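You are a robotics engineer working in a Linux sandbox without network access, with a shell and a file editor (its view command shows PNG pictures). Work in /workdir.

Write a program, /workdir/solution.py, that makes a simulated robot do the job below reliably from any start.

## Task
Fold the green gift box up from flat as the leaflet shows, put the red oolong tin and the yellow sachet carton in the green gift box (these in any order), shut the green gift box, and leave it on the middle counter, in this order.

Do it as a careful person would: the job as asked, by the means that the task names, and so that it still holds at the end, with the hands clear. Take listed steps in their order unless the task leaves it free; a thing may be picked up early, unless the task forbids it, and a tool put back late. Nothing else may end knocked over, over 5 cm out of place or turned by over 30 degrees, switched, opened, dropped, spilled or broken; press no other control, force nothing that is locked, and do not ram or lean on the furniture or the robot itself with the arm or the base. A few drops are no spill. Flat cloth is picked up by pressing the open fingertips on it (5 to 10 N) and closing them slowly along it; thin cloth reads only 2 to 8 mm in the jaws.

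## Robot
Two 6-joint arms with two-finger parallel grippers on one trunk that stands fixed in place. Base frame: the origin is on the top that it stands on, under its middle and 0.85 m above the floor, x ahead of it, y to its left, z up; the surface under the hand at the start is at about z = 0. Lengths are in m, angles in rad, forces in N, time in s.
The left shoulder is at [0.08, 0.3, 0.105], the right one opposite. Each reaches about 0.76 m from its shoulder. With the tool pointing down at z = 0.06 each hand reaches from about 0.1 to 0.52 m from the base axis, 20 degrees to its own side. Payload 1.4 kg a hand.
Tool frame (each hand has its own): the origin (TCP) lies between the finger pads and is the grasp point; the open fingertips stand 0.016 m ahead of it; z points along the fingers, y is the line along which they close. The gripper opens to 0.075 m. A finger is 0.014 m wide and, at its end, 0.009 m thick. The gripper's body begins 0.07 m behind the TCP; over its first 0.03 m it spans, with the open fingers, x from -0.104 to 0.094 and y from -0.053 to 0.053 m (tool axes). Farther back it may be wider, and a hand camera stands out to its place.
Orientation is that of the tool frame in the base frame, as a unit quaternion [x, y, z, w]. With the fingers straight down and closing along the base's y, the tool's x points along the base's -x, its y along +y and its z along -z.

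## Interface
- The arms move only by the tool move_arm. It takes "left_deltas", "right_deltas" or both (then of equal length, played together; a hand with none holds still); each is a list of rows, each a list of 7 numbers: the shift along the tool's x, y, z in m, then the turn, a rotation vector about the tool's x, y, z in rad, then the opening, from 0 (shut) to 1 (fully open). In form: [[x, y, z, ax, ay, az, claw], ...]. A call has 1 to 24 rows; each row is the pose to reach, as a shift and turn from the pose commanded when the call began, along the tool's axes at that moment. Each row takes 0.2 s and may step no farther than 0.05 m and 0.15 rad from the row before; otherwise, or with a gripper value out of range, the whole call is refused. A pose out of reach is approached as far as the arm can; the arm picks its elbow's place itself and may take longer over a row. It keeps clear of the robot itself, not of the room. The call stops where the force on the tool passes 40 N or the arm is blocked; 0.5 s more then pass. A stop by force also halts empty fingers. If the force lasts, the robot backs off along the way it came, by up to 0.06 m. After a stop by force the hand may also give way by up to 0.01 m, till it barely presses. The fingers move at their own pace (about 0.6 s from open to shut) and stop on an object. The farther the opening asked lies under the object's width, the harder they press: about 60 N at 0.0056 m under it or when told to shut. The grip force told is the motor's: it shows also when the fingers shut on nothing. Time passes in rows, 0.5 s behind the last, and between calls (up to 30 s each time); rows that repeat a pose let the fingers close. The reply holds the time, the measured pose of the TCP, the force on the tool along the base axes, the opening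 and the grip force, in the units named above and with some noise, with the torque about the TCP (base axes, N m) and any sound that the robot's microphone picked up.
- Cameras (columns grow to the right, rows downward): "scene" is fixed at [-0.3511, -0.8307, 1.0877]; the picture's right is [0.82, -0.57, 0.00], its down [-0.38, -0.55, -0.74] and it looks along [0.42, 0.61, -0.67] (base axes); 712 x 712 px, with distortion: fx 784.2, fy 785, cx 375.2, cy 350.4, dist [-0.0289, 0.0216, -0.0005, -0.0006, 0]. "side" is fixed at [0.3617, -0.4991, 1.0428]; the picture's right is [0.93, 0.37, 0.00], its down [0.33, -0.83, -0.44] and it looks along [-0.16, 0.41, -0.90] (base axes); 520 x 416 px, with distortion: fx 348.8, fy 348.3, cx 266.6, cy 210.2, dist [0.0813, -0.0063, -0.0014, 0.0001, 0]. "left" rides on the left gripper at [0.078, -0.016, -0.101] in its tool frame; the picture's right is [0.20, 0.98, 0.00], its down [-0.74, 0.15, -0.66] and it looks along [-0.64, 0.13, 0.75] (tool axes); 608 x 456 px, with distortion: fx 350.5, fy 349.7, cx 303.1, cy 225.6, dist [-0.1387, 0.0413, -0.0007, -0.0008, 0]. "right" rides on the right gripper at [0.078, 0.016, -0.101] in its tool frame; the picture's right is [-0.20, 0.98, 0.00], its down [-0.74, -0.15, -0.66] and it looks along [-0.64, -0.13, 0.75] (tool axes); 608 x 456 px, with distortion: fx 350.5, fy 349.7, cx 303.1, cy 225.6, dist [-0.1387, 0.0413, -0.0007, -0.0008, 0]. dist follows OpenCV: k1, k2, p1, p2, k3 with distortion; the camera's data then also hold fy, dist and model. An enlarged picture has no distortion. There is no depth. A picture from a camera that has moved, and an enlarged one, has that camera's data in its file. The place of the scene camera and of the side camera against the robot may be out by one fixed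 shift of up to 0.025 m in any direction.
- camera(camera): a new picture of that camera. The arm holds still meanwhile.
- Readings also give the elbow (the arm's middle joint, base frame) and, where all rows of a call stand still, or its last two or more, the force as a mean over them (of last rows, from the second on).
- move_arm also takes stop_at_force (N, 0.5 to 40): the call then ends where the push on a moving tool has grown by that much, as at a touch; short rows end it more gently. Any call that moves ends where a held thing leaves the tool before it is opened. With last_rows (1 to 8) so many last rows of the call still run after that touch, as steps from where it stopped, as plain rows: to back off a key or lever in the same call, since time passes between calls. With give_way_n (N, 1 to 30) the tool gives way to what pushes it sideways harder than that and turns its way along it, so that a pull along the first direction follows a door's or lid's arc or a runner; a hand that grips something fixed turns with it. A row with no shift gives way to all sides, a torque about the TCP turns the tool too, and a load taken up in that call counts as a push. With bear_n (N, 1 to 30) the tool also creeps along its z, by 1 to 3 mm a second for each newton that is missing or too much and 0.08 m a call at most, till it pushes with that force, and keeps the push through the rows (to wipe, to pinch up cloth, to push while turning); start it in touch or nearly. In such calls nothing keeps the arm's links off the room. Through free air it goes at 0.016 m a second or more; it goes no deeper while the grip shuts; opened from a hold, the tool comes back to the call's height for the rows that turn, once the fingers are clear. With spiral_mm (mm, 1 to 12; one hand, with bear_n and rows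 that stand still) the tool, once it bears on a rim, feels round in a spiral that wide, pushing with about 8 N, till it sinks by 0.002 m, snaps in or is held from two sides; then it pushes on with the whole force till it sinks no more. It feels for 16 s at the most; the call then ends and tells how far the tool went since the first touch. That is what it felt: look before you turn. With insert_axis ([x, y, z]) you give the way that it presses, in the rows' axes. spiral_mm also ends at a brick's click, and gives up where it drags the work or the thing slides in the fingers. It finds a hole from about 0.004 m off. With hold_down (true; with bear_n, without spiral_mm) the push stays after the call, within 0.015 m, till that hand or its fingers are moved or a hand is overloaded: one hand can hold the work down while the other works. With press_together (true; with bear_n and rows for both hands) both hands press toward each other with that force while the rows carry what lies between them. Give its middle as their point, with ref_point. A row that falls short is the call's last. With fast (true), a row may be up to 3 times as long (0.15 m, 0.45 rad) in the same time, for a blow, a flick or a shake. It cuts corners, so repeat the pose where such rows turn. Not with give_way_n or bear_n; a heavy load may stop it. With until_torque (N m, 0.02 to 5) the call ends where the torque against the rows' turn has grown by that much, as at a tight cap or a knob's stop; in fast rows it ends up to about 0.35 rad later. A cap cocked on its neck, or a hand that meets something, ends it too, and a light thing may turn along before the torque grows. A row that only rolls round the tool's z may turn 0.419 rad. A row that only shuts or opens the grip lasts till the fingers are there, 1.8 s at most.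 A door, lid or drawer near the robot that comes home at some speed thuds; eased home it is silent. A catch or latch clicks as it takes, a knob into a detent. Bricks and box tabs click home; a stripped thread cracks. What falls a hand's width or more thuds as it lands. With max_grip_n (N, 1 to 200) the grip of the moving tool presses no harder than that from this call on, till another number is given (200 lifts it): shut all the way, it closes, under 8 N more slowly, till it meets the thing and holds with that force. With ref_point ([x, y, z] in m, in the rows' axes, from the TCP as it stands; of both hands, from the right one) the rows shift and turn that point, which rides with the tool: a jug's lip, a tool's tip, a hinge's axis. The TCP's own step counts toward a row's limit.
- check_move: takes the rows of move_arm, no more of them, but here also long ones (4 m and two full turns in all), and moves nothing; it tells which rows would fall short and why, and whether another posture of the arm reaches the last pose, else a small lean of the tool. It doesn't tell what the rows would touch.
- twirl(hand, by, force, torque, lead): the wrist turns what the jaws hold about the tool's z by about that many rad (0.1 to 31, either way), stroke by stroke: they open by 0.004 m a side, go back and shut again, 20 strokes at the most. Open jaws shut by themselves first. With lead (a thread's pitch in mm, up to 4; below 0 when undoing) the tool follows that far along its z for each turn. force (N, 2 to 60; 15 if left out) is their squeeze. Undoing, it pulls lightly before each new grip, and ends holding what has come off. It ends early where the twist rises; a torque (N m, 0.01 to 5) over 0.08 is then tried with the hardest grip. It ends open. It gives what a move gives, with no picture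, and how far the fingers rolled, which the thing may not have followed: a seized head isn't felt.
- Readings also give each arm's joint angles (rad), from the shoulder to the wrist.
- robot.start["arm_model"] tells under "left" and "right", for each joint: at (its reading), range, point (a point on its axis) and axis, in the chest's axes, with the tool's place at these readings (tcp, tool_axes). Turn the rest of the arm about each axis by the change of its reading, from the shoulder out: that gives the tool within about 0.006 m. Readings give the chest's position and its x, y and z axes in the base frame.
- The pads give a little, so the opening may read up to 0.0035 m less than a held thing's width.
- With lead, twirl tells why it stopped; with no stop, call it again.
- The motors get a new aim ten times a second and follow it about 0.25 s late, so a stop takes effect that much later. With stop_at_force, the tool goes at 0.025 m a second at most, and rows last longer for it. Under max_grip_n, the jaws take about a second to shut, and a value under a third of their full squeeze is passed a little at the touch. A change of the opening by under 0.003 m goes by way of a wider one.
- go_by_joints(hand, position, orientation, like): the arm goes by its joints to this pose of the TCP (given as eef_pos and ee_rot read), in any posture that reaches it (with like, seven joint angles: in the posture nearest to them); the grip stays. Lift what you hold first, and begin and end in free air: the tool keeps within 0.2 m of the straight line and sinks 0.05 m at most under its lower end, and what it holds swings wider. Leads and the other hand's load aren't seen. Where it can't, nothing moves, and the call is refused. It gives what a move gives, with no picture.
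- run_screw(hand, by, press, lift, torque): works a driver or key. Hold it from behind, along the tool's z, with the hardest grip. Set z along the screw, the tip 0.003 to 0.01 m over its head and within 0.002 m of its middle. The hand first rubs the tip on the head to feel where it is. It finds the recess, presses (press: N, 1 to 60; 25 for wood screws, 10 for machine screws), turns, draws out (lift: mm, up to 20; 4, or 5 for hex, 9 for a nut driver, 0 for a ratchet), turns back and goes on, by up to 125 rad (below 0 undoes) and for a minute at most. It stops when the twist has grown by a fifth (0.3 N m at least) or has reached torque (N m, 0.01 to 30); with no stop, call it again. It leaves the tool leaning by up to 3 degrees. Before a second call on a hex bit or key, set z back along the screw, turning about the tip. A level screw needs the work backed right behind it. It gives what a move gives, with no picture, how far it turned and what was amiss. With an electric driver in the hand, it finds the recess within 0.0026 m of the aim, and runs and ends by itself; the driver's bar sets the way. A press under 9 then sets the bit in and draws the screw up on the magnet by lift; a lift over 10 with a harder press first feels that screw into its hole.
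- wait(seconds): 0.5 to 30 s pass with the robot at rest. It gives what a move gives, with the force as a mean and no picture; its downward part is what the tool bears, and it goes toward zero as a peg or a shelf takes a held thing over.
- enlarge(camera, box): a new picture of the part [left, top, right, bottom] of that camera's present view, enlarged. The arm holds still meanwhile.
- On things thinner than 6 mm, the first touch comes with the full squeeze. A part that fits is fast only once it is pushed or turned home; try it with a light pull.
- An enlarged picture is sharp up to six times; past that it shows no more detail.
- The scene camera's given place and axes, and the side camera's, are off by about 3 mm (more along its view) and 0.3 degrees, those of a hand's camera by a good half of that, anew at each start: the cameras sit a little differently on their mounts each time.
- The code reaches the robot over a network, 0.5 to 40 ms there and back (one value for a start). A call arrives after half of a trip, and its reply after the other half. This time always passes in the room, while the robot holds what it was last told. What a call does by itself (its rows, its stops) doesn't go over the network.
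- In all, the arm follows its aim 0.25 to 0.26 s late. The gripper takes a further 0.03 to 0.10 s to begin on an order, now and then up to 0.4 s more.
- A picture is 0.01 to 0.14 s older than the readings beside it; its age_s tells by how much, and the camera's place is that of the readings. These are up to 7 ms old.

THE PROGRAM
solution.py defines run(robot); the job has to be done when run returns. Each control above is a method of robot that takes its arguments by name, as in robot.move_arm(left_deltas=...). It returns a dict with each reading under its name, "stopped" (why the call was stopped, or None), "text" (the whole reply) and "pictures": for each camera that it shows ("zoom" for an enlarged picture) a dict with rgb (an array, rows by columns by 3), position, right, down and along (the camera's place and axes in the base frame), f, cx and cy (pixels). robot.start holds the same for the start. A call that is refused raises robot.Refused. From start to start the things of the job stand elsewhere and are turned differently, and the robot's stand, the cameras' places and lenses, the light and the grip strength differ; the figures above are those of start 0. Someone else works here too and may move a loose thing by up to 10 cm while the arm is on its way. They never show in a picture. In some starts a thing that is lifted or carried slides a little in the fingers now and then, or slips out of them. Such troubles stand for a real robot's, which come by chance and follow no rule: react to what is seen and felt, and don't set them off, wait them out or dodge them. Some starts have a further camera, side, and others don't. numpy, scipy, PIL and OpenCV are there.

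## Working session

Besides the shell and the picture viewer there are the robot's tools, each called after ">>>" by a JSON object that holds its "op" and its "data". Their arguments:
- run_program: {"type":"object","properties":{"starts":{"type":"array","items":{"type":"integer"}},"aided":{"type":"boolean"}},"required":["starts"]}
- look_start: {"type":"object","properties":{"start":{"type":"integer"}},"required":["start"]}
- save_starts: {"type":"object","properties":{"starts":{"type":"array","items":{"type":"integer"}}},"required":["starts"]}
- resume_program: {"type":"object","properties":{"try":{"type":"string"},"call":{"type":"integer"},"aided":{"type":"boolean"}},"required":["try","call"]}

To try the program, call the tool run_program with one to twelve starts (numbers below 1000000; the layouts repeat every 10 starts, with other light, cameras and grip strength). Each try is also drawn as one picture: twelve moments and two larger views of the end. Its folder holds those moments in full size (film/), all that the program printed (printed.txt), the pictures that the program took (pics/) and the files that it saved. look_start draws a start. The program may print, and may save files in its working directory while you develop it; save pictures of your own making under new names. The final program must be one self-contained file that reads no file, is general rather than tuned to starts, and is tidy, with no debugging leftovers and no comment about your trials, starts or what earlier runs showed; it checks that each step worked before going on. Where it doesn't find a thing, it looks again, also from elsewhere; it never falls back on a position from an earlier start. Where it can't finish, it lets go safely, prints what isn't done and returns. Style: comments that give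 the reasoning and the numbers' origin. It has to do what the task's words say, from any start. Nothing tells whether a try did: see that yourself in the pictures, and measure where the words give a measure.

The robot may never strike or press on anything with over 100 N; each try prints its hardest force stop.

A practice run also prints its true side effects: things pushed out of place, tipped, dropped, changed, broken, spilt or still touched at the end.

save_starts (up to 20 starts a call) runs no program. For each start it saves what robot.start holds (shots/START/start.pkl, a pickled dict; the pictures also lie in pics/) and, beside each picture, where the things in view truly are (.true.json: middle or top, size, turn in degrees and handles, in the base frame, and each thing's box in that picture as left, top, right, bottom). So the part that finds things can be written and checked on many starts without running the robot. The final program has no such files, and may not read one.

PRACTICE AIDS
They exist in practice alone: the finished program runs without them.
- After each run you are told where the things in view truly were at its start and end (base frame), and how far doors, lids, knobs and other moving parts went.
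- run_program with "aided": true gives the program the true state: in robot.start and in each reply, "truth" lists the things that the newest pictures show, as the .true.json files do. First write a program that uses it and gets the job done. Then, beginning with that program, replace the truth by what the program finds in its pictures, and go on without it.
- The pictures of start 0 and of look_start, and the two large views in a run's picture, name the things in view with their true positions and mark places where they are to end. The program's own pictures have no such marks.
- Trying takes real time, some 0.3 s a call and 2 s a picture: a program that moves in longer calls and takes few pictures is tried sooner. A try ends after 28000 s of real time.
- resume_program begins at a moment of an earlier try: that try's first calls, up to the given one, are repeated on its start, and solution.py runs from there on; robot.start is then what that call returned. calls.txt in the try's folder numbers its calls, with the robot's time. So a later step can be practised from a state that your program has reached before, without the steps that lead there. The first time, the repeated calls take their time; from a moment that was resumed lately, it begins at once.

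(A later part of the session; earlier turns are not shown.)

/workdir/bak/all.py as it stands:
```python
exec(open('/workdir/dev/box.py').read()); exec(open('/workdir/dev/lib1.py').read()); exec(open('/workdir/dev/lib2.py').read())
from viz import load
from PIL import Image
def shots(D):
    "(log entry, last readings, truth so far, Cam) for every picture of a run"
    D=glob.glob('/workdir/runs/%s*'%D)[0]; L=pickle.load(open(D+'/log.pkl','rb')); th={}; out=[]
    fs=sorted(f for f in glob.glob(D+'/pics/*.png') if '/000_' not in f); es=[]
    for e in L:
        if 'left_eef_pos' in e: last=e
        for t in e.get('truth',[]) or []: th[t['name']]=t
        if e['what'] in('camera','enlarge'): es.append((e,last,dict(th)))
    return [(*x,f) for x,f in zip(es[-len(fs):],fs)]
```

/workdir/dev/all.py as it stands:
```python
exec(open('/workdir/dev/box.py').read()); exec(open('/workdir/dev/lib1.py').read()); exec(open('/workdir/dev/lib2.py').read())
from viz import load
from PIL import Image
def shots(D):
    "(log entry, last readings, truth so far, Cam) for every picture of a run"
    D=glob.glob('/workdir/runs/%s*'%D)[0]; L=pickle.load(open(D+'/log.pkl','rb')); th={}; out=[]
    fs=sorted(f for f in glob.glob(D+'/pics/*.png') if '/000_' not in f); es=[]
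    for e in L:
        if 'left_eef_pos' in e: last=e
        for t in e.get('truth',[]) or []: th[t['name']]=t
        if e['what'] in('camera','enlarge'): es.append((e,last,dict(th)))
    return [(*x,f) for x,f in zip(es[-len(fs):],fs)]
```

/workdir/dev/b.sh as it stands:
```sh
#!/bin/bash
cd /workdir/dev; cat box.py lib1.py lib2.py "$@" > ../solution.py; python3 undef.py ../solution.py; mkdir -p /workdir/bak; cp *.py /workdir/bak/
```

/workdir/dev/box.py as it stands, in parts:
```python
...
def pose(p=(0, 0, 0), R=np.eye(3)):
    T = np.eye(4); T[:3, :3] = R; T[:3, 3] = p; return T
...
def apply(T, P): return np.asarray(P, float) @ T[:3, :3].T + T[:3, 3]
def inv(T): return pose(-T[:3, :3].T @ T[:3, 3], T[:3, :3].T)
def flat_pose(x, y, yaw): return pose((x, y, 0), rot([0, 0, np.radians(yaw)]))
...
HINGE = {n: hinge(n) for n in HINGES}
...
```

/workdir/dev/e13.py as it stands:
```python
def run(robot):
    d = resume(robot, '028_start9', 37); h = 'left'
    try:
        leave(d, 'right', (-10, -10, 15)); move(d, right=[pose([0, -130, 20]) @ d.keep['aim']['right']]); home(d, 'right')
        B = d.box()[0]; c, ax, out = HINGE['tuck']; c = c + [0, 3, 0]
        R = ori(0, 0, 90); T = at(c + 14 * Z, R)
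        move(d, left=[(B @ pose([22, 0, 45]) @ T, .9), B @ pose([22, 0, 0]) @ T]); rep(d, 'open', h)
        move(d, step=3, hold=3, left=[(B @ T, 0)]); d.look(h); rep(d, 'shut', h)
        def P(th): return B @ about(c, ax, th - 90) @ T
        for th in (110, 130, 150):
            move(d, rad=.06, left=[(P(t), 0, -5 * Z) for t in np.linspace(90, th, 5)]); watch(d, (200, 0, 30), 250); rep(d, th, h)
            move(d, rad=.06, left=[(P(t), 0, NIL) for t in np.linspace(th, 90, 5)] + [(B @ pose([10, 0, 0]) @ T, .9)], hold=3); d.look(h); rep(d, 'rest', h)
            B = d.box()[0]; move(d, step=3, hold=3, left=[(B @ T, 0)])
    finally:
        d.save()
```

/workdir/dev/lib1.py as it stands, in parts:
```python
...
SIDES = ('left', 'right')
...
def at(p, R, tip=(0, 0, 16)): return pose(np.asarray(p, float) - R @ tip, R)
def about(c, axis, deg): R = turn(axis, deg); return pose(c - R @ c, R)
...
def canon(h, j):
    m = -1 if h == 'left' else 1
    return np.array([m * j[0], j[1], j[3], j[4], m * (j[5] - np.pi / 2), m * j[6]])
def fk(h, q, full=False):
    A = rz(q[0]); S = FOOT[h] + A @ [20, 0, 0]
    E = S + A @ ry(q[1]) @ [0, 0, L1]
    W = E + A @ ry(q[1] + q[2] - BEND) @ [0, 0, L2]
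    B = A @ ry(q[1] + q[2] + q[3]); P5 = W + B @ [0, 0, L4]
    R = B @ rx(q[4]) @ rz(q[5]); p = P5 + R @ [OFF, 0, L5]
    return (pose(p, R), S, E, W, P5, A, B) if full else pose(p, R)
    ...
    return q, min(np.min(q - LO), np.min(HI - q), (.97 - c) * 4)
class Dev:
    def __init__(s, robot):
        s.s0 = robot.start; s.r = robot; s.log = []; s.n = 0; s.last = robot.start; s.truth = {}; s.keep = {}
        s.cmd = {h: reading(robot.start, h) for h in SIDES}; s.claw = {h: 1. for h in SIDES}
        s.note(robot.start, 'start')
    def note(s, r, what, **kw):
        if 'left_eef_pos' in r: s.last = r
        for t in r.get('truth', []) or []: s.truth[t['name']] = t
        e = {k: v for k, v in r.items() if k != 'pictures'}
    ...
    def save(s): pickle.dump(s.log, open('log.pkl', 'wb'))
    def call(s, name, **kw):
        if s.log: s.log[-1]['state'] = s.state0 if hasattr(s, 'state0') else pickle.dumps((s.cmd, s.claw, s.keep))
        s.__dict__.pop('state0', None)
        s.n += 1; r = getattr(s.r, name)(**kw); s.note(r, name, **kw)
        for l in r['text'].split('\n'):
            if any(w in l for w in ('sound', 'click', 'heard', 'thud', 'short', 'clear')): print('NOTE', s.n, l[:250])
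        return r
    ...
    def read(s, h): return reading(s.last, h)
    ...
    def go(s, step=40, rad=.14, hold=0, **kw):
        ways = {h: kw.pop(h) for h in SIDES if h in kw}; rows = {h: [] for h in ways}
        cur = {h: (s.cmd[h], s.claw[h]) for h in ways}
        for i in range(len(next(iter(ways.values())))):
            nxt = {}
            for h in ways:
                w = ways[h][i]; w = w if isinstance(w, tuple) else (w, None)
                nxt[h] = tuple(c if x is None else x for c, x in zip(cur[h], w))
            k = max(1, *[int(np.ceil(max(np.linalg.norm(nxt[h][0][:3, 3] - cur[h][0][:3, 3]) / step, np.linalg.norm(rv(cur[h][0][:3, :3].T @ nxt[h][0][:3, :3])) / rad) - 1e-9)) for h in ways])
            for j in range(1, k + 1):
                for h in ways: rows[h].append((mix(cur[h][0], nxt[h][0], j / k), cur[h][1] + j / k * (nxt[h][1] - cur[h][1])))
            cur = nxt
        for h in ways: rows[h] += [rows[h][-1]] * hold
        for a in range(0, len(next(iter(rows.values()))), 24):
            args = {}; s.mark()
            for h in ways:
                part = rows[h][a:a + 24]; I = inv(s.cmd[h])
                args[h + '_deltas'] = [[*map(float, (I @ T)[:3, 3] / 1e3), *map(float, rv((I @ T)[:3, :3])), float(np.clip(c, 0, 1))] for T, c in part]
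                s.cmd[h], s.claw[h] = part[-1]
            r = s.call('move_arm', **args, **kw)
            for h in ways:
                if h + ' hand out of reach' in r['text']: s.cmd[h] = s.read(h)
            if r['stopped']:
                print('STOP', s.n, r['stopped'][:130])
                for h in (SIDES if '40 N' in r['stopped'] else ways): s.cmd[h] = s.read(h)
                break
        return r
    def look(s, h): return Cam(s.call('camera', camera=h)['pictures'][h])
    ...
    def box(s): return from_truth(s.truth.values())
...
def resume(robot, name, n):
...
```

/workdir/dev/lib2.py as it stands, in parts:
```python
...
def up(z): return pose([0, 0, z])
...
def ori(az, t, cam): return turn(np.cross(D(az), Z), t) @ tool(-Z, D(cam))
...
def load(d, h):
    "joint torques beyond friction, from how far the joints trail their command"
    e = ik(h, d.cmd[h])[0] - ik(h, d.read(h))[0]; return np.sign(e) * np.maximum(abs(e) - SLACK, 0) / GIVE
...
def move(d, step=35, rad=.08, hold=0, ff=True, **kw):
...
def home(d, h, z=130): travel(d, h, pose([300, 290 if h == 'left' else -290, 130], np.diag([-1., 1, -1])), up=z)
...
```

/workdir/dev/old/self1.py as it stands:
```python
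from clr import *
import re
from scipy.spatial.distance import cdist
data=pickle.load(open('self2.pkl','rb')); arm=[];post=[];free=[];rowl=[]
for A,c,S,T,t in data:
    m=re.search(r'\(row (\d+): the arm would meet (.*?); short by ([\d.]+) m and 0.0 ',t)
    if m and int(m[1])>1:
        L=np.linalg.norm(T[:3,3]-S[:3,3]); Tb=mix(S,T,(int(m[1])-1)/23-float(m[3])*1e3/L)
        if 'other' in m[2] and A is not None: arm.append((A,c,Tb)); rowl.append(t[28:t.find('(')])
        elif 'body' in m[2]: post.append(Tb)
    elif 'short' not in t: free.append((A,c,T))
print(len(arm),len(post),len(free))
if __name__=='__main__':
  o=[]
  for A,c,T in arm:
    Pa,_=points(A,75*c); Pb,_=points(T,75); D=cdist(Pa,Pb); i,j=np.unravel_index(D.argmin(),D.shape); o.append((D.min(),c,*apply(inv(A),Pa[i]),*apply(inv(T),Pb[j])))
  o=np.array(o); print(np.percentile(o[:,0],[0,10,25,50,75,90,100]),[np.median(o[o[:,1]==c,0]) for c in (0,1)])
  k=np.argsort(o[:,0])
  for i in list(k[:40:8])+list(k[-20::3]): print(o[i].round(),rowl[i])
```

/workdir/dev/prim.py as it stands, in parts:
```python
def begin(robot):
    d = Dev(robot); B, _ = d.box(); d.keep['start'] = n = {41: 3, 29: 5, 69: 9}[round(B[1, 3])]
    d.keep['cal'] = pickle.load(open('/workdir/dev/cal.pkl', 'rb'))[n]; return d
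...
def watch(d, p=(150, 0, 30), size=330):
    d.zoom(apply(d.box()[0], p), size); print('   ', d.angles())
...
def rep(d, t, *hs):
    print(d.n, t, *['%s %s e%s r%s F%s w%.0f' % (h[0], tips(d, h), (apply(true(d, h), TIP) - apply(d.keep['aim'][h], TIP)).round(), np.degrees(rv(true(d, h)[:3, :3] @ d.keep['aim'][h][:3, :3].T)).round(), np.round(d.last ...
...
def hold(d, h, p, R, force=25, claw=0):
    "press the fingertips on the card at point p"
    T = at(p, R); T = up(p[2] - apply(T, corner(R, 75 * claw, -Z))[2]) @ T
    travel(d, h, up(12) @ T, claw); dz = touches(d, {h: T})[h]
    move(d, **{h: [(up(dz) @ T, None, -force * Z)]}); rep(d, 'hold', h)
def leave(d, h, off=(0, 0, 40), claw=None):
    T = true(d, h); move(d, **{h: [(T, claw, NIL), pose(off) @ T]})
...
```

>>> {"op": "resume_program", "data": {"try": "028_start9", "call": 37, "aided": true}}

```text
start 9: the program crashed; ended at 62 s after 4 calls; force stops 0; side effects: none; picture: runs/032_start9/film.png
truly, at the start (base frame, m): green gift box middle [0.133, 0.069, 0.002], turned -102.0 degrees; red oolong tin middle [0.289, 0.321, 0.009], turned 114.0 degrees; green gift box inside top [0.137, 0.068, 0.003], turned -102.0 degrees; yellow sachet carton middle [0.372, -0.156, 0.009], turned 23.0 degrees; middle counter top [0.23, 0.02, 0.0], turned -90.0 degrees; gift box leaflet middle [0.504, 0.117, 0.133], turned -90.0 degrees; green gift box left lid wing middle [0.311, 0.128, 0.002], turned to 0.0 degrees (shut 90.0, open 0.0); green gift box left back ear middle [0.233, 0.153, 0.002], turned to 0.0 degrees (shut 90.0, open 0.0); green gift box left inner wall middle [0.17, 0.246, 0.002], turned to -0.0 degrees (shut 90.0, open 0.0); green gift box left wall top middle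 [0.163, 0.213, 0.002], turned to -0.0 degrees (shut 90.0, open 0.0); green gift box left outer wall middle [0.156, 0.18, 0.002], turned to -0.0 degrees (shut 90.0, open 0.0); green gift box right lid wing middle [0.273, -0.057, 0.002], turned to 0.0 degrees (shut 90.0, open 0.0); green gift box tuck flap middle [0.367, 0.02, 0.002], turned to -0.0 degrees (shut 90.0, open 0.0); green gift box lid middle [0.292, 0.035, 0.002], turned to -0.0 degrees (shut 90.0, open 0.0); green gift box back wall middle [0.213, 0.052, 0.002], turned to -0.0 degrees (shut 90.0, open 0.0); green gift box right back ear middle [0.191, -0.048, 0.002], turned to 0.0 degrees (shut 90.0, open 0.0)
truly, at the end (base frame, m): green gift box middle [0.098, 0.105, 0.002], turned -90.0 degrees; red oolong tin middle [0.289, 0.321, 0.009], turned 114.0 degrees; green gift box inside top [0.102, 0.105, 0.003], turned -90.0 degrees; yellow sachet carton middle [0.372, -0.156, 0.009], turned 23.0 degrees; middle counter top [0.23, 0.02, 0.0], turned -90.0 degrees; green gift box tuck flap middle [0.328, 0.107, 0.021], turned to 47.5 degrees (shut 90.0, open 0.0); green gift box lid middle [0.26, 0.106, 0.002], turned to 0.0 degrees (shut 90.0, open 0.0); gift box leaflet middle [0.504, 0.117, 0.133], turned -90.0 degrees; green gift box left lid wing middle [0.26, 0.2, 0.002], turned to 0.2 degrees (shut 90.0, open 0.0); green gift box right lid wing middle [0.261, 0.012, 0.002], turned to 0.2 degrees (shut 90.0, open 0.0); green gift box back wall middle [0.18, 0.106, 0.002], turned to -0.0 degrees (shut 90.0, open 0.0); green gift box right back ear middle [0.179, 0.003, 0.002], turned to 0.8 degrees (shut 90.0, open 0.0); green gift box left back ear middle [0.178, 0.208, 0.002], turned to 0.6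 degrees (shut 90.0, open 0.0); green gift box right inner wall middle [0.099, -0.076, 0.002], turned to -0.0 degrees (shut 90.0, open 0.0); green gift box right wall top middle [0.098, -0.043, 0.002], turned to 0.0 degrees (shut 90.0, open 0.0); green gift box right outer wall middle [0.098, -0.009, 0.002], turned to -0.0 degrees (shut 90.0, open 0.0)
truly, parts that move: green gift box left lid wing turns from 90 (shut) to 0 (open) degrees: 0 at the start, 0 to 0.2 on the way, 0.2 at the end; green gift box left back ear turns from 90 (shut) to 0 (open) degrees: 0 at the start, 0 to 0.6 on the way, 0.6 at the end; green gift box left inner wall turns from 90 (shut) to 0 (open) degrees: -0 at the start, -0 to -0 on the way, -0 at the end; green gift box left wall top turns from 90 (shut) to 0 (open) degrees: -0 at the start, -0 to -0 on the way, -0 at the end; green gift box left outer wall turns from 90 (shut) to 0 (open) degrees: -0 at the start, -0 to -0 on the way, -0 at the end; green gift box right lid wing turns from 90 (shut) to 0 (open) degrees: 0 at the start, 0 to 0.2 on the way, 0.2 at the end; green gift box tuck flap turns from 90 (shut) to 0 (open) degrees: -0 at the start, -0 to 97.1 on the way, 47.5 at the end; green gift box lid turns from 90 (shut) to 0 (open) degrees: -0 at the start, -0 to 0.1 on the way, 0 at the end
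NOTE 40 right hand out of reach, approached as far as the arm can: row 9 (row 9: the arm would meet the other arm; short by 0.003 m and 0.017 rad)
Traceback (most recent call last):
  File "solution.py", line 366, in run
    leave(d, 'right', (-10, -10, 15)); move(d, right=[pose([0, -130, 20]) @ d.keep['aim']['right']]); home(d, 'right')
                                                                                                      ~~~~^^^^^^^^^^^^
  File "solution.py", line 309, in home
    def home(d, h, z=130): travel(d, h, pose([300, 290 if h == 'left' else -290, 130], np.diag([-1., 1, -1])), up=z)
                           ~~~~~~^^^^^^^^^^^^^^^^^^^^^^^^^^^^^^^^^^^^^^^^^^^^^^^^^^^^^^^^^^^^^^^^^^^^^^^^^^^^^^^^^^^
  File "solution.py", line 308, in travel
    return move(d, **{h: [a] + mid + [(T, claw)]})
  File "solution.py", line 291, in move
    r = d.go(step=49, rad=.148, hold=hold, **out, **kw)
  File "solution.py", line 221, in go
    r = s.call('move_arm', **args, **kw)
  File "solution.py", line 189, in call
    s.n += 1; r = getattr(s.r, name)(**kw); s.note(r, name, **kw)
                  ~~~~~~~~~~~~~~~~~~^^^^^^
Refused: row 1 steps farther than a row can; nothing moved
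```

```bash
cd /workdir/dev; cat > t.py <<'E'
from clr import *
for f in sorted(glob.glob('/workdir/runs/03[0-2]*/log.pkl')+glob.glob('/workdir/runs/02[6-9]*/log.pkl')):
    for e in pickle.load(open(f,'rb')):
        if 'other arm' in e['text'] and 'row 1:' not in e['text']:
            print(f[14:24],e['n'])
            for h in SIDES:
                q=canon(h,e[h+'_joint angles']); T,S,E,W,P5,A,B=fk(h,q,True); print('  ',h,np.degrees(q).round(),'tcp',T[:3,3].round(),'P5',P5.round(),'W',W.round(),'E',E.round(),'cam',apply(T,[78,0,-101]).round())
E
python3 t.py; cat old/self4.py | head -40
```

```text
026_start9 27
   left [-50. -17. 104.  66.  16.  36.] tcp [212.  87. 203.] P5 [198. 135. 368.] W [176. 161. 433.] E [ 22. 345. 357.] cam [207. 206. 249.]
   right [ 82.  24.  99.  38.   2. -10.] tcp [132.  96.  22.] P5 [115.  86. 193.] W [112.  62. 263.] E [  78. -173.  346.] cam [125.  -9.  93.]
029_start9 44
   left [-37.  30.  78.  69.  -4.  53.] tcp [402. 100.  80.] P5 [386.  55. 245.] W [381.  58. 319.] E [180. 209. 334.] cam [392. 177. 181.]
   right [ 80.  23.  90.  50.  30. -17.] tcp [225.  72.  97.] P5 [131.  87. 241.] W [127.  65. 311.] E [  82. -181.  349.] cam [176. -22. 168.]
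030_start9 47
   left [-48.   8. 114.  53.  -3.  41.] tcp [280. 113.  48.] P5 [264.  74. 214.] W [259.  79. 288.] E [ 99. 257. 366.] cam [267. 194. 146.]
   right [ 74.  13. 121.  18.  16. -22.] tcp [224.  39.  14.] P5 [154.  20. 170.] W [144. -14. 235.] E [  83. -223.  362.] cam [193. -70.  73.]
030_start9 51
   left [-47.  10. 111.  59.  -1.  44.] tcp [274. 121.  52.] P5 [271.  76. 219.] W [271.  76. 293.] E [105. 252. 365.] cam [274. 198. 154.]
   right [ 74.  13. 121.  18.  16. -23.] tcp [223.  38.  14.] P5 [154.  19. 170.] W [144. -14. 235.] E [  82. -223.  362.] cam [193. -71.  73.]
030_start9 55
   left [-47.  10. 111.  58.   0.  43.] tcp [271. 118.  51.] P5 [270.  77. 218.] W [269.  78. 292.] E [104. 254. 365.] cam [269. 198. 151.]
   right [ 74.  13. 121.  18.  16. -23.] tcp [223.  38.  14.] P5 [153.  19. 171.] W [144. -14. 236.] E [  82. -224.  362.] cam [193. -71.  74.]
031_start9 39
   left [-41.  21.  89.  66.  -4.  48.] tcp [355.  99.  84.] P5 [339.  54. 249.] W [336.  57. 323.] E [148. 223. 351.] cam [345. 176. 185.]
   right [ 80.  22.  84.  57.  30. -17.] tcp [224.  71. 128.] P5 [131.  86. 272.] W [127.  64. 342.] E [  81. -184.  350.] cam [175. -23. 199.]
032_start9 40
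   left [-41.  21.  88.  66.  -4.  48.] tcp [355.  98.  85.] P5 [339.  53. 250.] W [336.  57. 324.] E [148. 223. 351.] cam [345. 176. 185.]
   right [ 55.  -1. 107.  60.  21. -18.] tcp [ 282. -113.  135.] P5 [224. -69. 291.] W [214. -84. 363.] E [  68. -289.  369.] cam [ 214. -185.  216.]
from self1 import *
from scipy.optimize import least_squares
A=np.array([a[0] for a in arm]); Tb=np.array([a[2] for a in arm]); cl=np.array([a[1] for a in arm])
Rel=np.array([inv(a)@b for a,b in zip(A,Tb)])
def segd(p,u,q,v):
    w=p-q; a=(u*u).sum(-1)+1e-9; b=(u*v).sum(-1); c=(v*v).sum(-1)+1e-9; d=(u*w).sum(-1); e=(v*w).sum(-1)
    s=np.clip((b*e-c*d)/(a*c-b*b+1e-6),0,1); t=np.clip((b*s+e)/c,0,1); s=np.clip((b*t-d)/a,0,1)
    return np.linalg.norm(w+s[...,None]*u-t[...,None]*v,axis=-1)
def links(h,Ts):
    o=[]
    for T in Ts:
        _,S,E,W,P5,_,_=fk(h,ik(h,T)[0],True); o.append([[P5,W],[W,E]])
    return np.array(o)
LA,LB=links('right',A),links('left',Tb)
def caps(x,Ts,L):
    c=x[2:].reshape(-1,7); P=np.einsum('nij,kmj->nkmi',Ts[:,:3,:3],c[:,:6].reshape(-1,2,3))+Ts[:,None,None,:3,3]
    return np.concatenate([P,L],1),np.r_[c[:,6],x[:2]]
def gap(x,k=None):
    a,r=caps(x,A,LA); b,_=caps(x,Tb,LB); D=(segd(a[:,:,None,0],(a[:,:,1]-a[:,:,0])[:,:,None],b[:,None,:,0],(b[:,:,1]-b[:,:,0])[:,None])-r[:,None]-r).reshape(len(a),-1)
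    return D.min(1) if k is None else D.min(1)-k*np.log(np.exp(-(D-D.min(1)[:,None])/k).sum(1))
rng=np.random.default_rng(0); out=[]
for it in range(60):
    K=2+it%2; x=x0=np.r_[35,35,np.c_[rng.normal([-20,0,-80]*2,[70,70,50]*2,(K,6)),np.full(K,30)].ravel()]
    for k in (8,3,.5): x=least_squares(lambda x:np.r_[gap(x,k),(x-x0)/60],x,loss='soft_l1',f_scale=3,max_nfev=25).x
    g=gap(x); out.append((np.mean(abs(g)),x,g))
for m,x,g in sorted(out,key=lambda o:o[0])[:6]: print(round(m,1),np.percentile(g,[2,10,25,50,75,90,98]),x[:2],x[2:].reshape(-1,7).round().astype(int).tolist())
```

View /workdir/runs/032_start9/film.png

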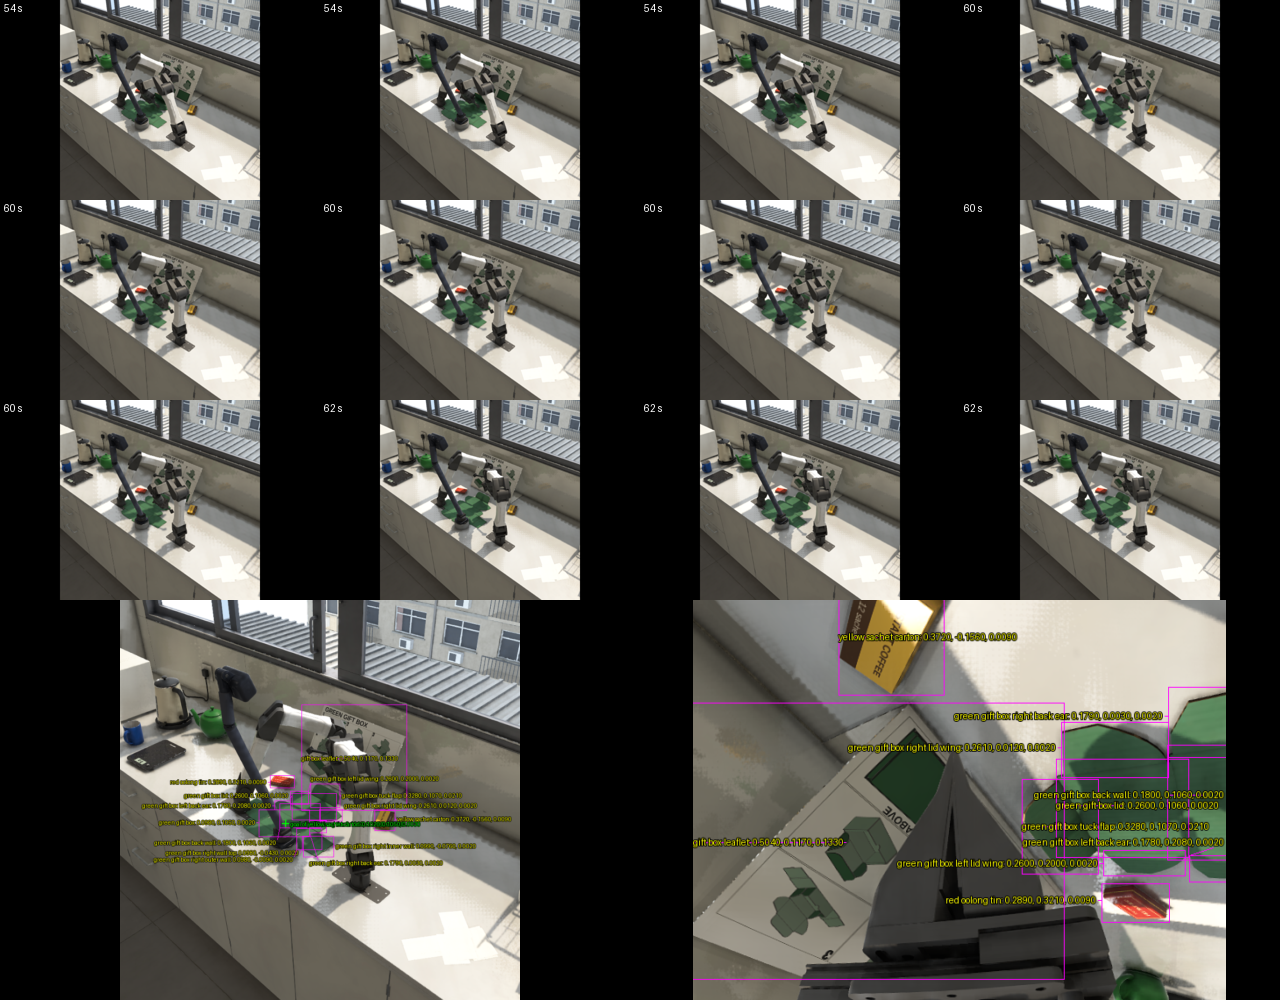

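```bash
cd /workdir/dev; python3 - <<'E'
s=open('e13.py').read()
s=s.replace("leave(d, 'right', (-10, -10, 15));","A = d.keep['aim'][h]; move(d, left=[pose([0, 130, 20]) @ A]); leave(d, 'right', (-10, -10, 15));").replace("home(d, 'right')","home(d, 'right'); move(d, left=[up(15) @ A])")
open('e13.py','w').write(s)
s=open('lib1.py').read()
s=s.replace("""            for h in ways:
                if h + ' hand out of reach' in r['text']: s.cmd[h] = s.read(h)
""","""            if 'out of reach' in r['text']: raise Short()
""").replace("class Dev:","class Short(Exception): pass\nclass Dev:")
open('lib1.py','w').write(s)
E
cat >> prim.py <<'E'
def run(robot):
    import traceback
    d = resume(robot, *FROM) if FROM else begin(robot)
    try: job(d)
    except Exception as e: print('FAILED', repr(e), [(f.name, f.lineno) for f in traceback.extract_tb(e.__traceback__)])
    finally: d.save()
E
python3 - <<'E'
s=open('/workdir/dev/e13.py').read().split('\n')
body=[l[4:] for l in s[3:] if l.startswith('        ') and 'd.save' not in l]
open('/workdir/dev/e13.py','w').write("FROM = ('028_start9', 37)\ndef job(d):\n    h = 'left'\n"+'\n'.join(body)+'\n')
E
./b.sh prim.py e13.py
```

```text
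built
```

>>> {"op": "resume_program", "data": {"try": "028_start9", "call": 37, "aided": true}}

```text
start 9: the program ran to its end; ended at 102 s after 25 calls; force stops 0; side effects: gift box flap is still touched; picture: runs/033_start9/film.png
truly, at the start (base frame, m): green gift box middle [0.133, 0.069, 0.002], turned -102.0 degrees; red oolong tin middle [0.289, 0.321, 0.009], turned 114.0 degrees; green gift box inside top [0.137, 0.068, 0.003], turned -102.0 degrees; yellow sachet carton middle [0.372, -0.156, 0.009], turned 23.0 degrees; middle counter top [0.23, 0.02, 0.0], turned -90.0 degrees; gift box leaflet middle [0.504, 0.117, 0.133], turned -90.0 degrees; green gift box left lid wing middle [0.311, 0.128, 0.002], turned to 0.0 degrees (shut 90.0, open 0.0); green gift box left back ear middle [0.233, 0.153, 0.002], turned to 0.0 degrees (shut 90.0, open 0.0); green gift box left inner wall middle [0.17, 0.246, 0.002], turned to -0.0 degrees (shut 90.0, open 0.0); green gift box left wall top middle [0.163, 0.213, 0.002], turned to -0.0 degrees (shut 90.0, open 0.0); green gift box left outer wall middle [0.156, 0.18, 0.002], turned to -0.0 degrees (shut 90.0, open 0.0); green gift box right lid wing middle [0.273, -0.057, 0.002], turned to 0.0 degrees (shut 90.0, open 0.0); green gift box tuck flap middle [0.367, 0.02, 0.002], turned to -0.0 degrees (shut 90.0, open 0.0); green gift box lid middle [0.292, 0.035, 0.002], turned to -0.0 degrees (shut 90.0, open 0.0); green gift box back wall middle [0.213, 0.052, 0.002], turned to -0.0 degrees (shut 90.0, open 0.0); green gift box right back ear middle [0.191, -0.048, 0.002], turned to 0.0 degrees (shut 90.0, open 0.0)
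truly, at the end (base frame, m): green gift box middle [0.111, 0.11, 0.002], turned -88.0 degrees; red oolong tin middle [0.289, 0.321, 0.009], turned 114.0 degrees; green gift box inside top [0.115, 0.11, 0.004], turned -88.0 degrees; yellow sachet carton middle [0.372, -0.156, 0.009], turned 23.0 degrees; middle counter top [0.23, 0.02, 0.0], turned -90.0 degrees; green gift box tuck flap middle [0.323, 0.116, 0.029], turned to 90.2 degrees (shut 90.0, open 0.0); green gift box lid middle [0.274, 0.114, 0.002], turned to -0.0 degrees (shut 90.0, open 0.0); green gift box left lid wing middle [0.271, 0.209, 0.002], turned to 0.4 degrees (shut 90.0, open 0.0); green gift box right lid wing middle [0.276, 0.02, 0.003], turned to 0.3 degrees (shut 90.0, open 0.0); green gift box back wall middle [0.193, 0.112, 0.002], turned to -0.0 degrees (shut 90.0, open 0.0); green gift box left back ear middle [0.189, 0.215, 0.002], turned to 0.6 degrees (shut 90.0, open 0.0); green gift box right back ear middle [0.195, 0.01, 0.003], turned to 0.8 degrees (shut 90.0, open 0.0); gift box leaflet middle [0.504, 0.117, 0.133], turned -90.0 degrees; green gift box left outer wall middle [0.108, 0.224, 0.002], turned to 0.4 degrees (shut 90.0, open 0.0); green gift box right outer wall middle [0.115, -0.004, 0.003], turned to 0.0 degrees (shut 90.0, open 0.0); green gift box left wall top middle [0.107, 0.258, 0.002], turned to 0.1 degrees (shut 90.0, open 0.0)
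truly, parts that move: green gift box left lid wing turns from 90 (shut) to 0 (open) degrees: 0 at the start, 0 to 0.4 on the way, 0.4 at the end; green gift box left back ear turns from 90 (shut) to 0 (open) degrees: 0 at the start, 0 to 0.6 on the way, 0.6 at the end; green gift box left inner wall turns from 90 (shut) to 0 (open) degrees: -0 at the start, -0 to -0 on the way, -0 at the end; green gift box left wall top turns from 90 (shut) to 0 (open) degrees: -0 at the start, -0 to 0.2 on the way, 0.1 at the end; green gift box left outer wall turns from 90 (shut) to 0 (open) degrees: -0 at the start, -0 to 0.4 on the way, 0.4 at the end; green gift box right lid wing turns from 90 (shut) to 0 (open) degrees: 0 at the start, 0 to 0.3 on the way, 0.3 at the end; green gift box tuck flap turns from 90 (shut) to 0 (open) degrees: -0 at the start, -0 to 150.5 on the way, 90.2 at the end; green gift box lid turns from 90 (shut) to 0 (open) degrees: -0 at the start, -0.1 to 0.8 on the way, -0 at the end
44 open l [231.7   3.4  18.4] e[-2.  0.  3.] r[-0.  0. -0.] F[-1.  0.  2.] w68 [ 98. 106.   2.] 0 t0 | bearL=0.6 bearR=0.8 tuck=47.5
46 shut l [210.   -0.3  18.6] e[-0. -1.  3.] r[ 0. -1. -0.] F[ 3. -0.  9.] w2 [100. 108.   2.] 0 t0 | bearL=0.6 bearR=0.8 tuck=90.6
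    [100. 108.   2.] 0 t0 | bearL=0.6 bearR=0.8 tuck=110.9
48 110 l [203.9   1.3  18.3] e[-1.  0.  4.] r[-0. -1.  0.] F[-1.  0. 16.] w2 [100. 108.   2.] 0 t0 | bearL=0.6 bearR=0.8 tuck=110.9
50 rest l [220.5   1.   17.1] e[-2.  4.  2.] r[1. 1. 0.] F[-2.  2. -0.] w68 [ 98. 108.   2.] 1 t0 | bearL=0.6 bearR=0.8 tuck=57.2
    [ 98. 111.   2.] 0 t0 | bearL=0.6 bearR=0.8 tuck=130.0
53 130 l [202.1   3.1  11.1] e[-1. -0. -1.] r[ 0.  0. -1.] F[-3. -3. 11.] w2 [ 98. 111.   2.] 0 t0 | bearL=0.6 bearR=0.8 tuck=130.0
55 rest l [215.1   5.1  15.8] e[-2.  4.  0.] r[1. 0. 0.] F[-5.  4. -0.] w68 [103. 110.   2.] 1 t0 | bearL=0.6 bearR=0.8 lid=0.8 tuck=67.2
    [104. 111.   2.] 1 t0 | bearL=0.6 bearR=0.8 tuck=150.5
58 150 l [198.2   4.4   8.9] e[-1.  2.  0.] r[ 0. -1.  0.] F[-3.  0. 10.] w2 [104. 111.   2.] 1 t0 | bearL=0.6 bearR=0.8 tuck=150.5
61 rest l [214.2   2.3  15.8] e[-2.  3.  0.] r[1. 1. 0.] F[ 1. -3.  0.] w67 [109. 110.   2.] 2 t0 | bearL=0.6 bearR=0.8 tuck=79.4
```

```bash
cd /workdir/dev
cat > e14.py <<'E'
FROM = ('033_start9', 46)
def job(d):
    h = 'left'; B = d.box()[0]; c, ax, out = HINGE['tuck']; T = at(c + 17 * Z, ori(0, 0, 90))
    B = pose([-40, 0, 0]) @ B; move(d, step=5, left=[B @ T])
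    def P(th): return B @ about(c, ax, th - 90) @ T
    t0 = 90
    for th, w, rest in ((110, 0, 70), (110, 10, 70), (110, 30, 70), (110, 90, 70), (110, 240, 80), (60, 0, 60), (45, 0, 60), (35, 0, 50), (100, 0, 60)):
        move(d, rad=.1, left=[(P(t), 0) for t in np.linspace(t0, th, 5)]); d.look(h); a = d.box()[1]['tuck']
        for k in range(int(np.ceil(w / 30))): d.call('wait', seconds=min(w, 30))
        move(d, rad=.1, left=[(P(t), 0, NIL) for t in np.linspace(th, rest, 5)] + [(P(rest), .8)], hold=3); d.look(h); print('held %.0f for %d: rest %.1f' % (a, w, d.box()[1]['tuck']), 't', d.last['time_s'])
        B = d.box()[0]; move(d, hold=3, left=[(P(rest), 0)]); t0 = rest
E
./b.sh prim.py e14.py
```

```text
built
```

>>> {"op": "resume_program", "data": {"try": "033_start9", "call": 46, "aided": true}}

```text
start 9: the program ran to its end; ended at 492 s after 45 calls; force stops 0; side effects: gift box flap is still touched; gift box leaflet is still touched; picture: runs/034_start9/film.png
truly, at the start (base frame, m): green gift box middle [0.133, 0.069, 0.002], turned -102.0 degrees; red oolong tin middle [0.289, 0.321, 0.009], turned 114.0 degrees; green gift box inside top [0.137, 0.068, 0.003], turned -102.0 degrees; yellow sachet carton middle [0.372, -0.156, 0.009], turned 23.0 degrees; middle counter top [0.23, 0.02, 0.0], turned -90.0 degrees; gift box leaflet middle [0.504, 0.117, 0.133], turned -90.0 degrees; green gift box left lid wing middle [0.311, 0.128, 0.002], turned to 0.0 degrees (shut 90.0, open 0.0); green gift box left back ear middle [0.233, 0.153, 0.002], turned to 0.0 degrees (shut 90.0, open 0.0); green gift box left inner wall middle [0.17, 0.246, 0.002], turned to -0.0 degrees (shut 90.0, open 0.0); green gift box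 left wall top middle [0.163, 0.213, 0.002], turned to -0.0 degrees (shut 90.0, open 0.0); green gift box left outer wall middle [0.156, 0.18, 0.002], turned to -0.0 degrees (shut 90.0, open 0.0); green gift box right lid wing middle [0.273, -0.057, 0.002], turned to 0.0 degrees (shut 90.0, open 0.0); green gift box tuck flap middle [0.367, 0.02, 0.002], turned to -0.0 degrees (shut 90.0, open 0.0); green gift box lid middle [0.292, 0.035, 0.002], turned to -0.0 degrees (shut 90.0, open 0.0); green gift box back wall middle [0.213, 0.052, 0.002], turned to -0.0 degrees (shut 90.0, open 0.0); green gift box right back ear middle [0.191, -0.048, 0.002], turned to 0.0 degrees (shut 90.0, open 0.0)
truly, at the end (base frame, m): green gift box middle [0.094, 0.088, 0.002], turned -85.0 degrees; red oolong tin middle [0.289, 0.321, 0.009], turned 114.0 degrees; green gift box inside top [0.098, 0.089, 0.004], turned -85.0 degrees; yellow sachet carton middle [0.372, -0.156, 0.009], turned 23.0 degrees; middle counter top [0.23, 0.02, 0.0], turned -90.0 degrees; green gift box tuck flap middle [0.319, 0.107, 0.026], turned to 60.6 degrees (shut 90.0, open 0.0); green gift box lid middle [0.256, 0.101, 0.002], turned to -0.0 degrees (shut 90.0, open 0.0); green gift box left lid wing middle [0.248, 0.195, 0.002], turned to 0.6 degrees (shut 90.0, open 0.0); green gift box right lid wing middle [0.263, 0.007, 0.003], turned to 0.5 degrees (shut 90.0, open 0.0); green gift box back wall middle [0.176, 0.095, 0.002], turned to -0.0 degrees (shut 90.0, open 0.0); gift box leaflet middle [0.508, 0.117, 0.136], turned -90.0 degrees; green gift box left back ear middle [0.166, 0.197, 0.002], turned to 0.6 degrees (shut 90.0, open 0.0); green gift box right back ear middle [0.182,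 -0.007, 0.004], turned to 0.5 degrees (shut 90.0, open 0.0); green gift box left outer wall middle [0.085, 0.202, 0.002], turned to 0.6 degrees (shut 90.0, open 0.0); green gift box right outer wall middle [0.103, -0.025, 0.004], turned to 0.1 degrees (shut 90.0, open 0.0); green gift box left wall top middle [0.082, 0.236, 0.002], turned to 0.1 degrees (shut 90.0, open 0.0)
truly, parts that move: green gift box left lid wing turns from 90 (shut) to 0 (open) degrees: 0 at the start, 0 to 0.6 on the way, 0.6 at the end; green gift box left back ear turns from 90 (shut) to 0 (open) degrees: 0 at the start, 0 to 0.6 on the way, 0.6 at the end; green gift box left inner wall turns from 90 (shut) to 0 (open) degrees: -0 at the start, -0 to -0 on the way, -0 at the end; green gift box left wall top turns from 90 (shut) to 0 (open) degrees: -0 at the start, -0 to 0.2 on the way, 0.1 at the end; green gift box left outer wall turns from 90 (shut) to 0 (open) degrees: -0 at the start, -0.1 to 0.6 on the way, 0.6 at the end; green gift box right lid wing turns from 90 (shut) to 0 (open) degrees: 0 at the start, 0 to 0.7 on the way, 0.5 at the end; green gift box tuck flap turns from 90 (shut) to 0 (open) degrees: -0 at the start, -0 to 110.6 on the way, 60.6 at the end; green gift box lid turns from 90 (shut) to 0 (open) degrees: -0 at the start, -0.1 to 0.5 on the way, -0 at the end
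held 110 for 0: rest 56.0 t 79.9
held 109 for 10: rest 64.5 t 97.3
held 110 for 30: rest 64.6 t 134.7
held 109 for 90: rest 64.9 t 233.1
held 109 for 240: rest 65.1 t 484.1
!! reach left 0.02
held 59 for 0: rest 58.6 t 489.8
!! reach left -0.3
NOTE 91 left hand out of reach, approached as far as the arm can: row 3 (row 3: joint 4 at its end (1 is at the shoulder); short by 0.003 m and 0.105 rad)
FAILED Short() [('run', 366), ('job', 376), ('move', 291), ('go', 223)]
```

```bash
cd /workdir/dev
cat > e15.py <<'E'
FROM = ('033_start9', 46)
def job(d):
    h = 'left'; B = d.box()[0]; c = HINGE['back'][0]; G = inv(B) @ d.keep['aim'][h]; k = HINGE['tuck'][0]
    def P(th, ex=2):
        return B @ about(c, -Y, th) @ pose([ex * min(1, th / 20), 0, 0]) @ about(k, -Y, -np.interp(th, [0, 30, 100], [0, 20, 65])) @ turn4(th) @ G
    def turn4(th): return about(k + 15 * Z, X, -np.interp(th, [30, 70], [0, 15]))
    hold(d, 'right', apply(B, [25, -170, 3]), B[:3, :3] @ ori(90, 15, 215))
    t0 = 0
    for th in (20, 45, 65, 85):
        move(d, step=10, left=[P(t) for t in np.linspace(t0, th, 5)[1:]]); watch(d, (100, 0, 80), 420); rep(d, th, h); t0 = th
    d.call('wait', seconds=6)
    move(d, step=10, left=[P(t, 0) for t in np.linspace(t0, 48, 5)[1:]]); watch(d, (100, 0, 80), 420); rep(d, 'back', h)
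    leave(d, 'right', (0, -10, 30)); A = d.keep['aim'][h]; to = flat_pose(225, 30, 0)
    move(d, step=12, left=[to @ inv(B) @ A]); watch(d, (100, 0, 80), 420); rep(d, 'drag', h)
    A = d.keep['aim'][h]; move(d, left=[(A, .4), (A, .4), A @ pose([0, 0, -55])]); watch(d, (100, 0, 80), 420)
E
./b.sh prim.py e15.py
```

```text
built
```

>>> {"op": "resume_program", "data": {"try": "033_start9", "call": 46, "aided": true}}

```text
start 9: the program ran to its end; ended at 100 s after 16 calls; force stops 0; side effects: gift box flap is still touched; picture: runs/035_start9/film.png
truly, at the start (base frame, m): green gift box middle [0.133, 0.069, 0.002], turned -102.0 degrees; red oolong tin middle [0.289, 0.321, 0.009], turned 114.0 degrees; green gift box inside top [0.137, 0.068, 0.003], turned -102.0 degrees; yellow sachet carton middle [0.372, -0.156, 0.009], turned 23.0 degrees; middle counter top [0.23, 0.02, 0.0], turned -90.0 degrees; gift box leaflet middle [0.504, 0.117, 0.133], turned -90.0 degrees; green gift box left lid wing middle [0.311, 0.128, 0.002], turned to 0.0 degrees (shut 90.0, open 0.0); green gift box left back ear middle [0.233, 0.153, 0.002], turned to 0.0 degrees (shut 90.0, open 0.0); green gift box left inner wall middle [0.17, 0.246, 0.002], turned to -0.0 degrees (shut 90.0, open 0.0); green gift box left wall top middle [0.163, 0.213, 0.002], turned to -0.0 degrees (shut 90.0, open 0.0); green gift box left outer wall middle [0.156, 0.18, 0.002], turned to -0.0 degrees (shut 90.0, open 0.0); green gift box right lid wing middle [0.273, -0.057, 0.002], turned to 0.0 degrees (shut 90.0, open 0.0); green gift box tuck flap middle [0.367, 0.02, 0.002], turned to -0.0 degrees (shut 90.0, open 0.0); green gift box lid middle [0.292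, 0.035, 0.002], turned to -0.0 degrees (shut 90.0, open 0.0); green gift box back wall middle [0.213, 0.052, 0.002], turned to -0.0 degrees (shut 90.0, open 0.0); green gift box right back ear middle [0.191, -0.048, 0.002], turned to 0.0 degrees (shut 90.0, open 0.0)
truly, at the end (base frame, m): green gift box middle [0.106, 0.103, 0.005], turned -89.0 degrees; red oolong tin middle [0.289, 0.321, 0.009], turned 114.0 degrees; green gift box inside top [0.11, 0.103, 0.007], turned -89.0 degrees; yellow sachet carton middle [0.372, -0.156, 0.009], turned 23.0 degrees; middle counter top [0.23, 0.02, 0.0], turned -90.0 degrees; green gift box tuck flap middle [0.266, 0.1, 0.142], turned to 61.8 degrees (shut 90.0, open 0.0); green gift box right inner wall middle [0.108, -0.078, 0.002], turned to 0.6 degrees (shut 90.0, open 0.0); green gift box right wall top middle [0.108, -0.045, 0.002], turned to 0.3 degrees (shut 90.0, open 0.0); green gift box lid middle [0.239, 0.102, 0.081], turned to 2.9 degrees (shut 90.0, open 0.0); green gift box right outer wall middle [0.107, -0.011, 0.002], turned to 1.1 degrees (shut 90.0, open 0.0); green gift box right back ear middle [0.18, 0.0, 0.022], turned to 0.8 degrees (shut 90.0, open 0.0); green gift box right lid wing middle [0.242, 0.008, 0.075], turned to -10.0 degrees (shut 90.0, open 0.0); green gift box left lid wing middle [0.237, 0.196, 0.085], turned to 0.3 degrees (shut 90.0, open 0.0); green gift box right front ear middle [0.027, -0.001, 0.002], turned to 1.3 degrees (shut 90.0, open 0.0); green gift box back wall middle [0.18, 0.103, 0.026], turned to 41.7 degrees (shut 90.0, open 0.0); green gift box left back ear middle [0.179, 0.205, 0.028], turned to -1.5 degrees (shut 90.0, open 0.0)
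truly, parts that move: green gift box left lid wing turns from 90 (shut) to 0 (open) degrees: 0 at the start, 0 to 0.3 on the way, 0.3 at the end; green gift box left back ear turns from 90 (shut) to 0 (open) degrees: 0 at the start, -3.9 to 0.6 on the way, -1.5 at the end; green gift box left inner wall turns from 90 (shut) to 0 (open) degrees: -0 at the start, -0 to -0 on the way, -0 at the end; green gift box left wall top turns from 90 (shut) to 0 (open) degrees: -0 at the start, -0 to -0 on the way, -0 at the end; green gift box left outer wall turns from 90 (shut) to 0 (open) degrees: -0 at the start, -0 to 0.1 on the way, 0.1 at the end; green gift box right lid wing turns from 90 (shut) to 0 (open) degrees: 0 at the start, -22.7 to 0.3 on the way, -10 at the end; green gift box tuck flap turns from 90 (shut) to 0 (open) degrees: -0 at the start, -0 to 90.4 on the way, 61.8 at the end; green gift box lid turns from 90 (shut) to 0 (open) degrees: -0 at the start, -0 to 12.1 on the way, 2.9 at the end
48 touch right -3.4 F9
49 hold r [  24.5 -169.9    1.6] e[-1.  0. -1.] r[ 0. -0.  0.] F[-0.  2. 18.] w0 [100. 108.   2.] 0 t0 | bearL=0.6 bearR=0.8 tuck=90.4
    [100. 108.   2.] 0 t0 | back=12.1 bearL=0.6 bearR=0.8 innerR=0.7 lid=10.0 tuck=74.6
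51 20 l [199.3   0.3  70.1] e[-1. -1. -1.] r[ 0.  0. -0.] F[ 2. -1. -4.] w2 [100. 108.   2.] 0 t0 | back=12.1 bearL=0.6 bearR=0.8 innerR=0.7 lid=10.0 tuck=74.6
    [100. 107.   7.] 0 t4 | back=34.5 bearL=0.6 bearR=0.8 innerR=5.7 lid=12.1 outerR=-12.6 topR=3.4 tuck=60.2
53 45 l [163.7   7.1 129.7] e[3. 5. 0.] r[ 2. -1.  1.] F[ 4. -5.  3.] w2 [100. 107.   7.] 0 t4 | back=34.5 bearL=0.6 bearR=0.8 innerR=5.7 lid=12.1 outerR=-12.6 topR=3.4 tuck=60.2
    [100. 107.   9.] 0 t5 | back=53.1 bearL=-1.0 bearR=0.8 innerR=7.6 lid=12.1 outerR=-17.0 topR=4.8 tuck=49.8
55 65 l [121.    8.9 163.1] e[8. 7. 2.] r[ 1. -2.  2.] F[ 5. -4.  5.] w2 [100. 107.   9.] 0 t5 | back=53.1 bearL=-1.0 bearR=0.8 innerR=7.6 lid=12.1 outerR=-17.0 topR=4.8 tuck=49.8
    [100. 107.   8.] 0 t4 | back=73.3 bearL=-3.9 bearR=0.8 innerR=6.3 lid=12.1 outerR=-15.0 topR=4.5 tuck=37.8 wingR=-22.0
57 85 l [ 66.6   7.8 180.4] e[10.  6.  6.] r[ 1. -4.  2.] F[ 4.  2. -2.] w2 [100. 107.   8.] 0 t4 | back=73.3 bearL=-3.9 bearR=0.8 innerR=6.3 lid=12.1 outerR=-15.0 topR=4.5 tuck=37.8 wingR=-22.0
    [100. 108.   3.] 0 t1 | back=43.3 bearL=-1.5 bearR=0.8 innerR=0.7 lid=3.6 outerR=1.2 topR=-0.6 tuck=60.6 wingR=-10.0
60 back l [158.2  -5.5 134.6] e[ 5. -6.  1.] r[-2. -1. -0.] F[-2.  2. -2.] w2 [100. 108.   3.] 0 t1 | back=43.3 bearL=-1.5 bearR=0.8 innerR=0.7 lid=3.6 outerR=1.2 topR=-0.6 tuck=60.6 wingR=-10.0
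NOTE 62 left hand out of reach, approached as far as the arm can: row 2 (row 2: the arm would meet the other arm; short by 0.007 m and 0.0 rad)
FAILED Short() [('run', 366), ('job', 382), ('move', 291), ('go', 223)]
```

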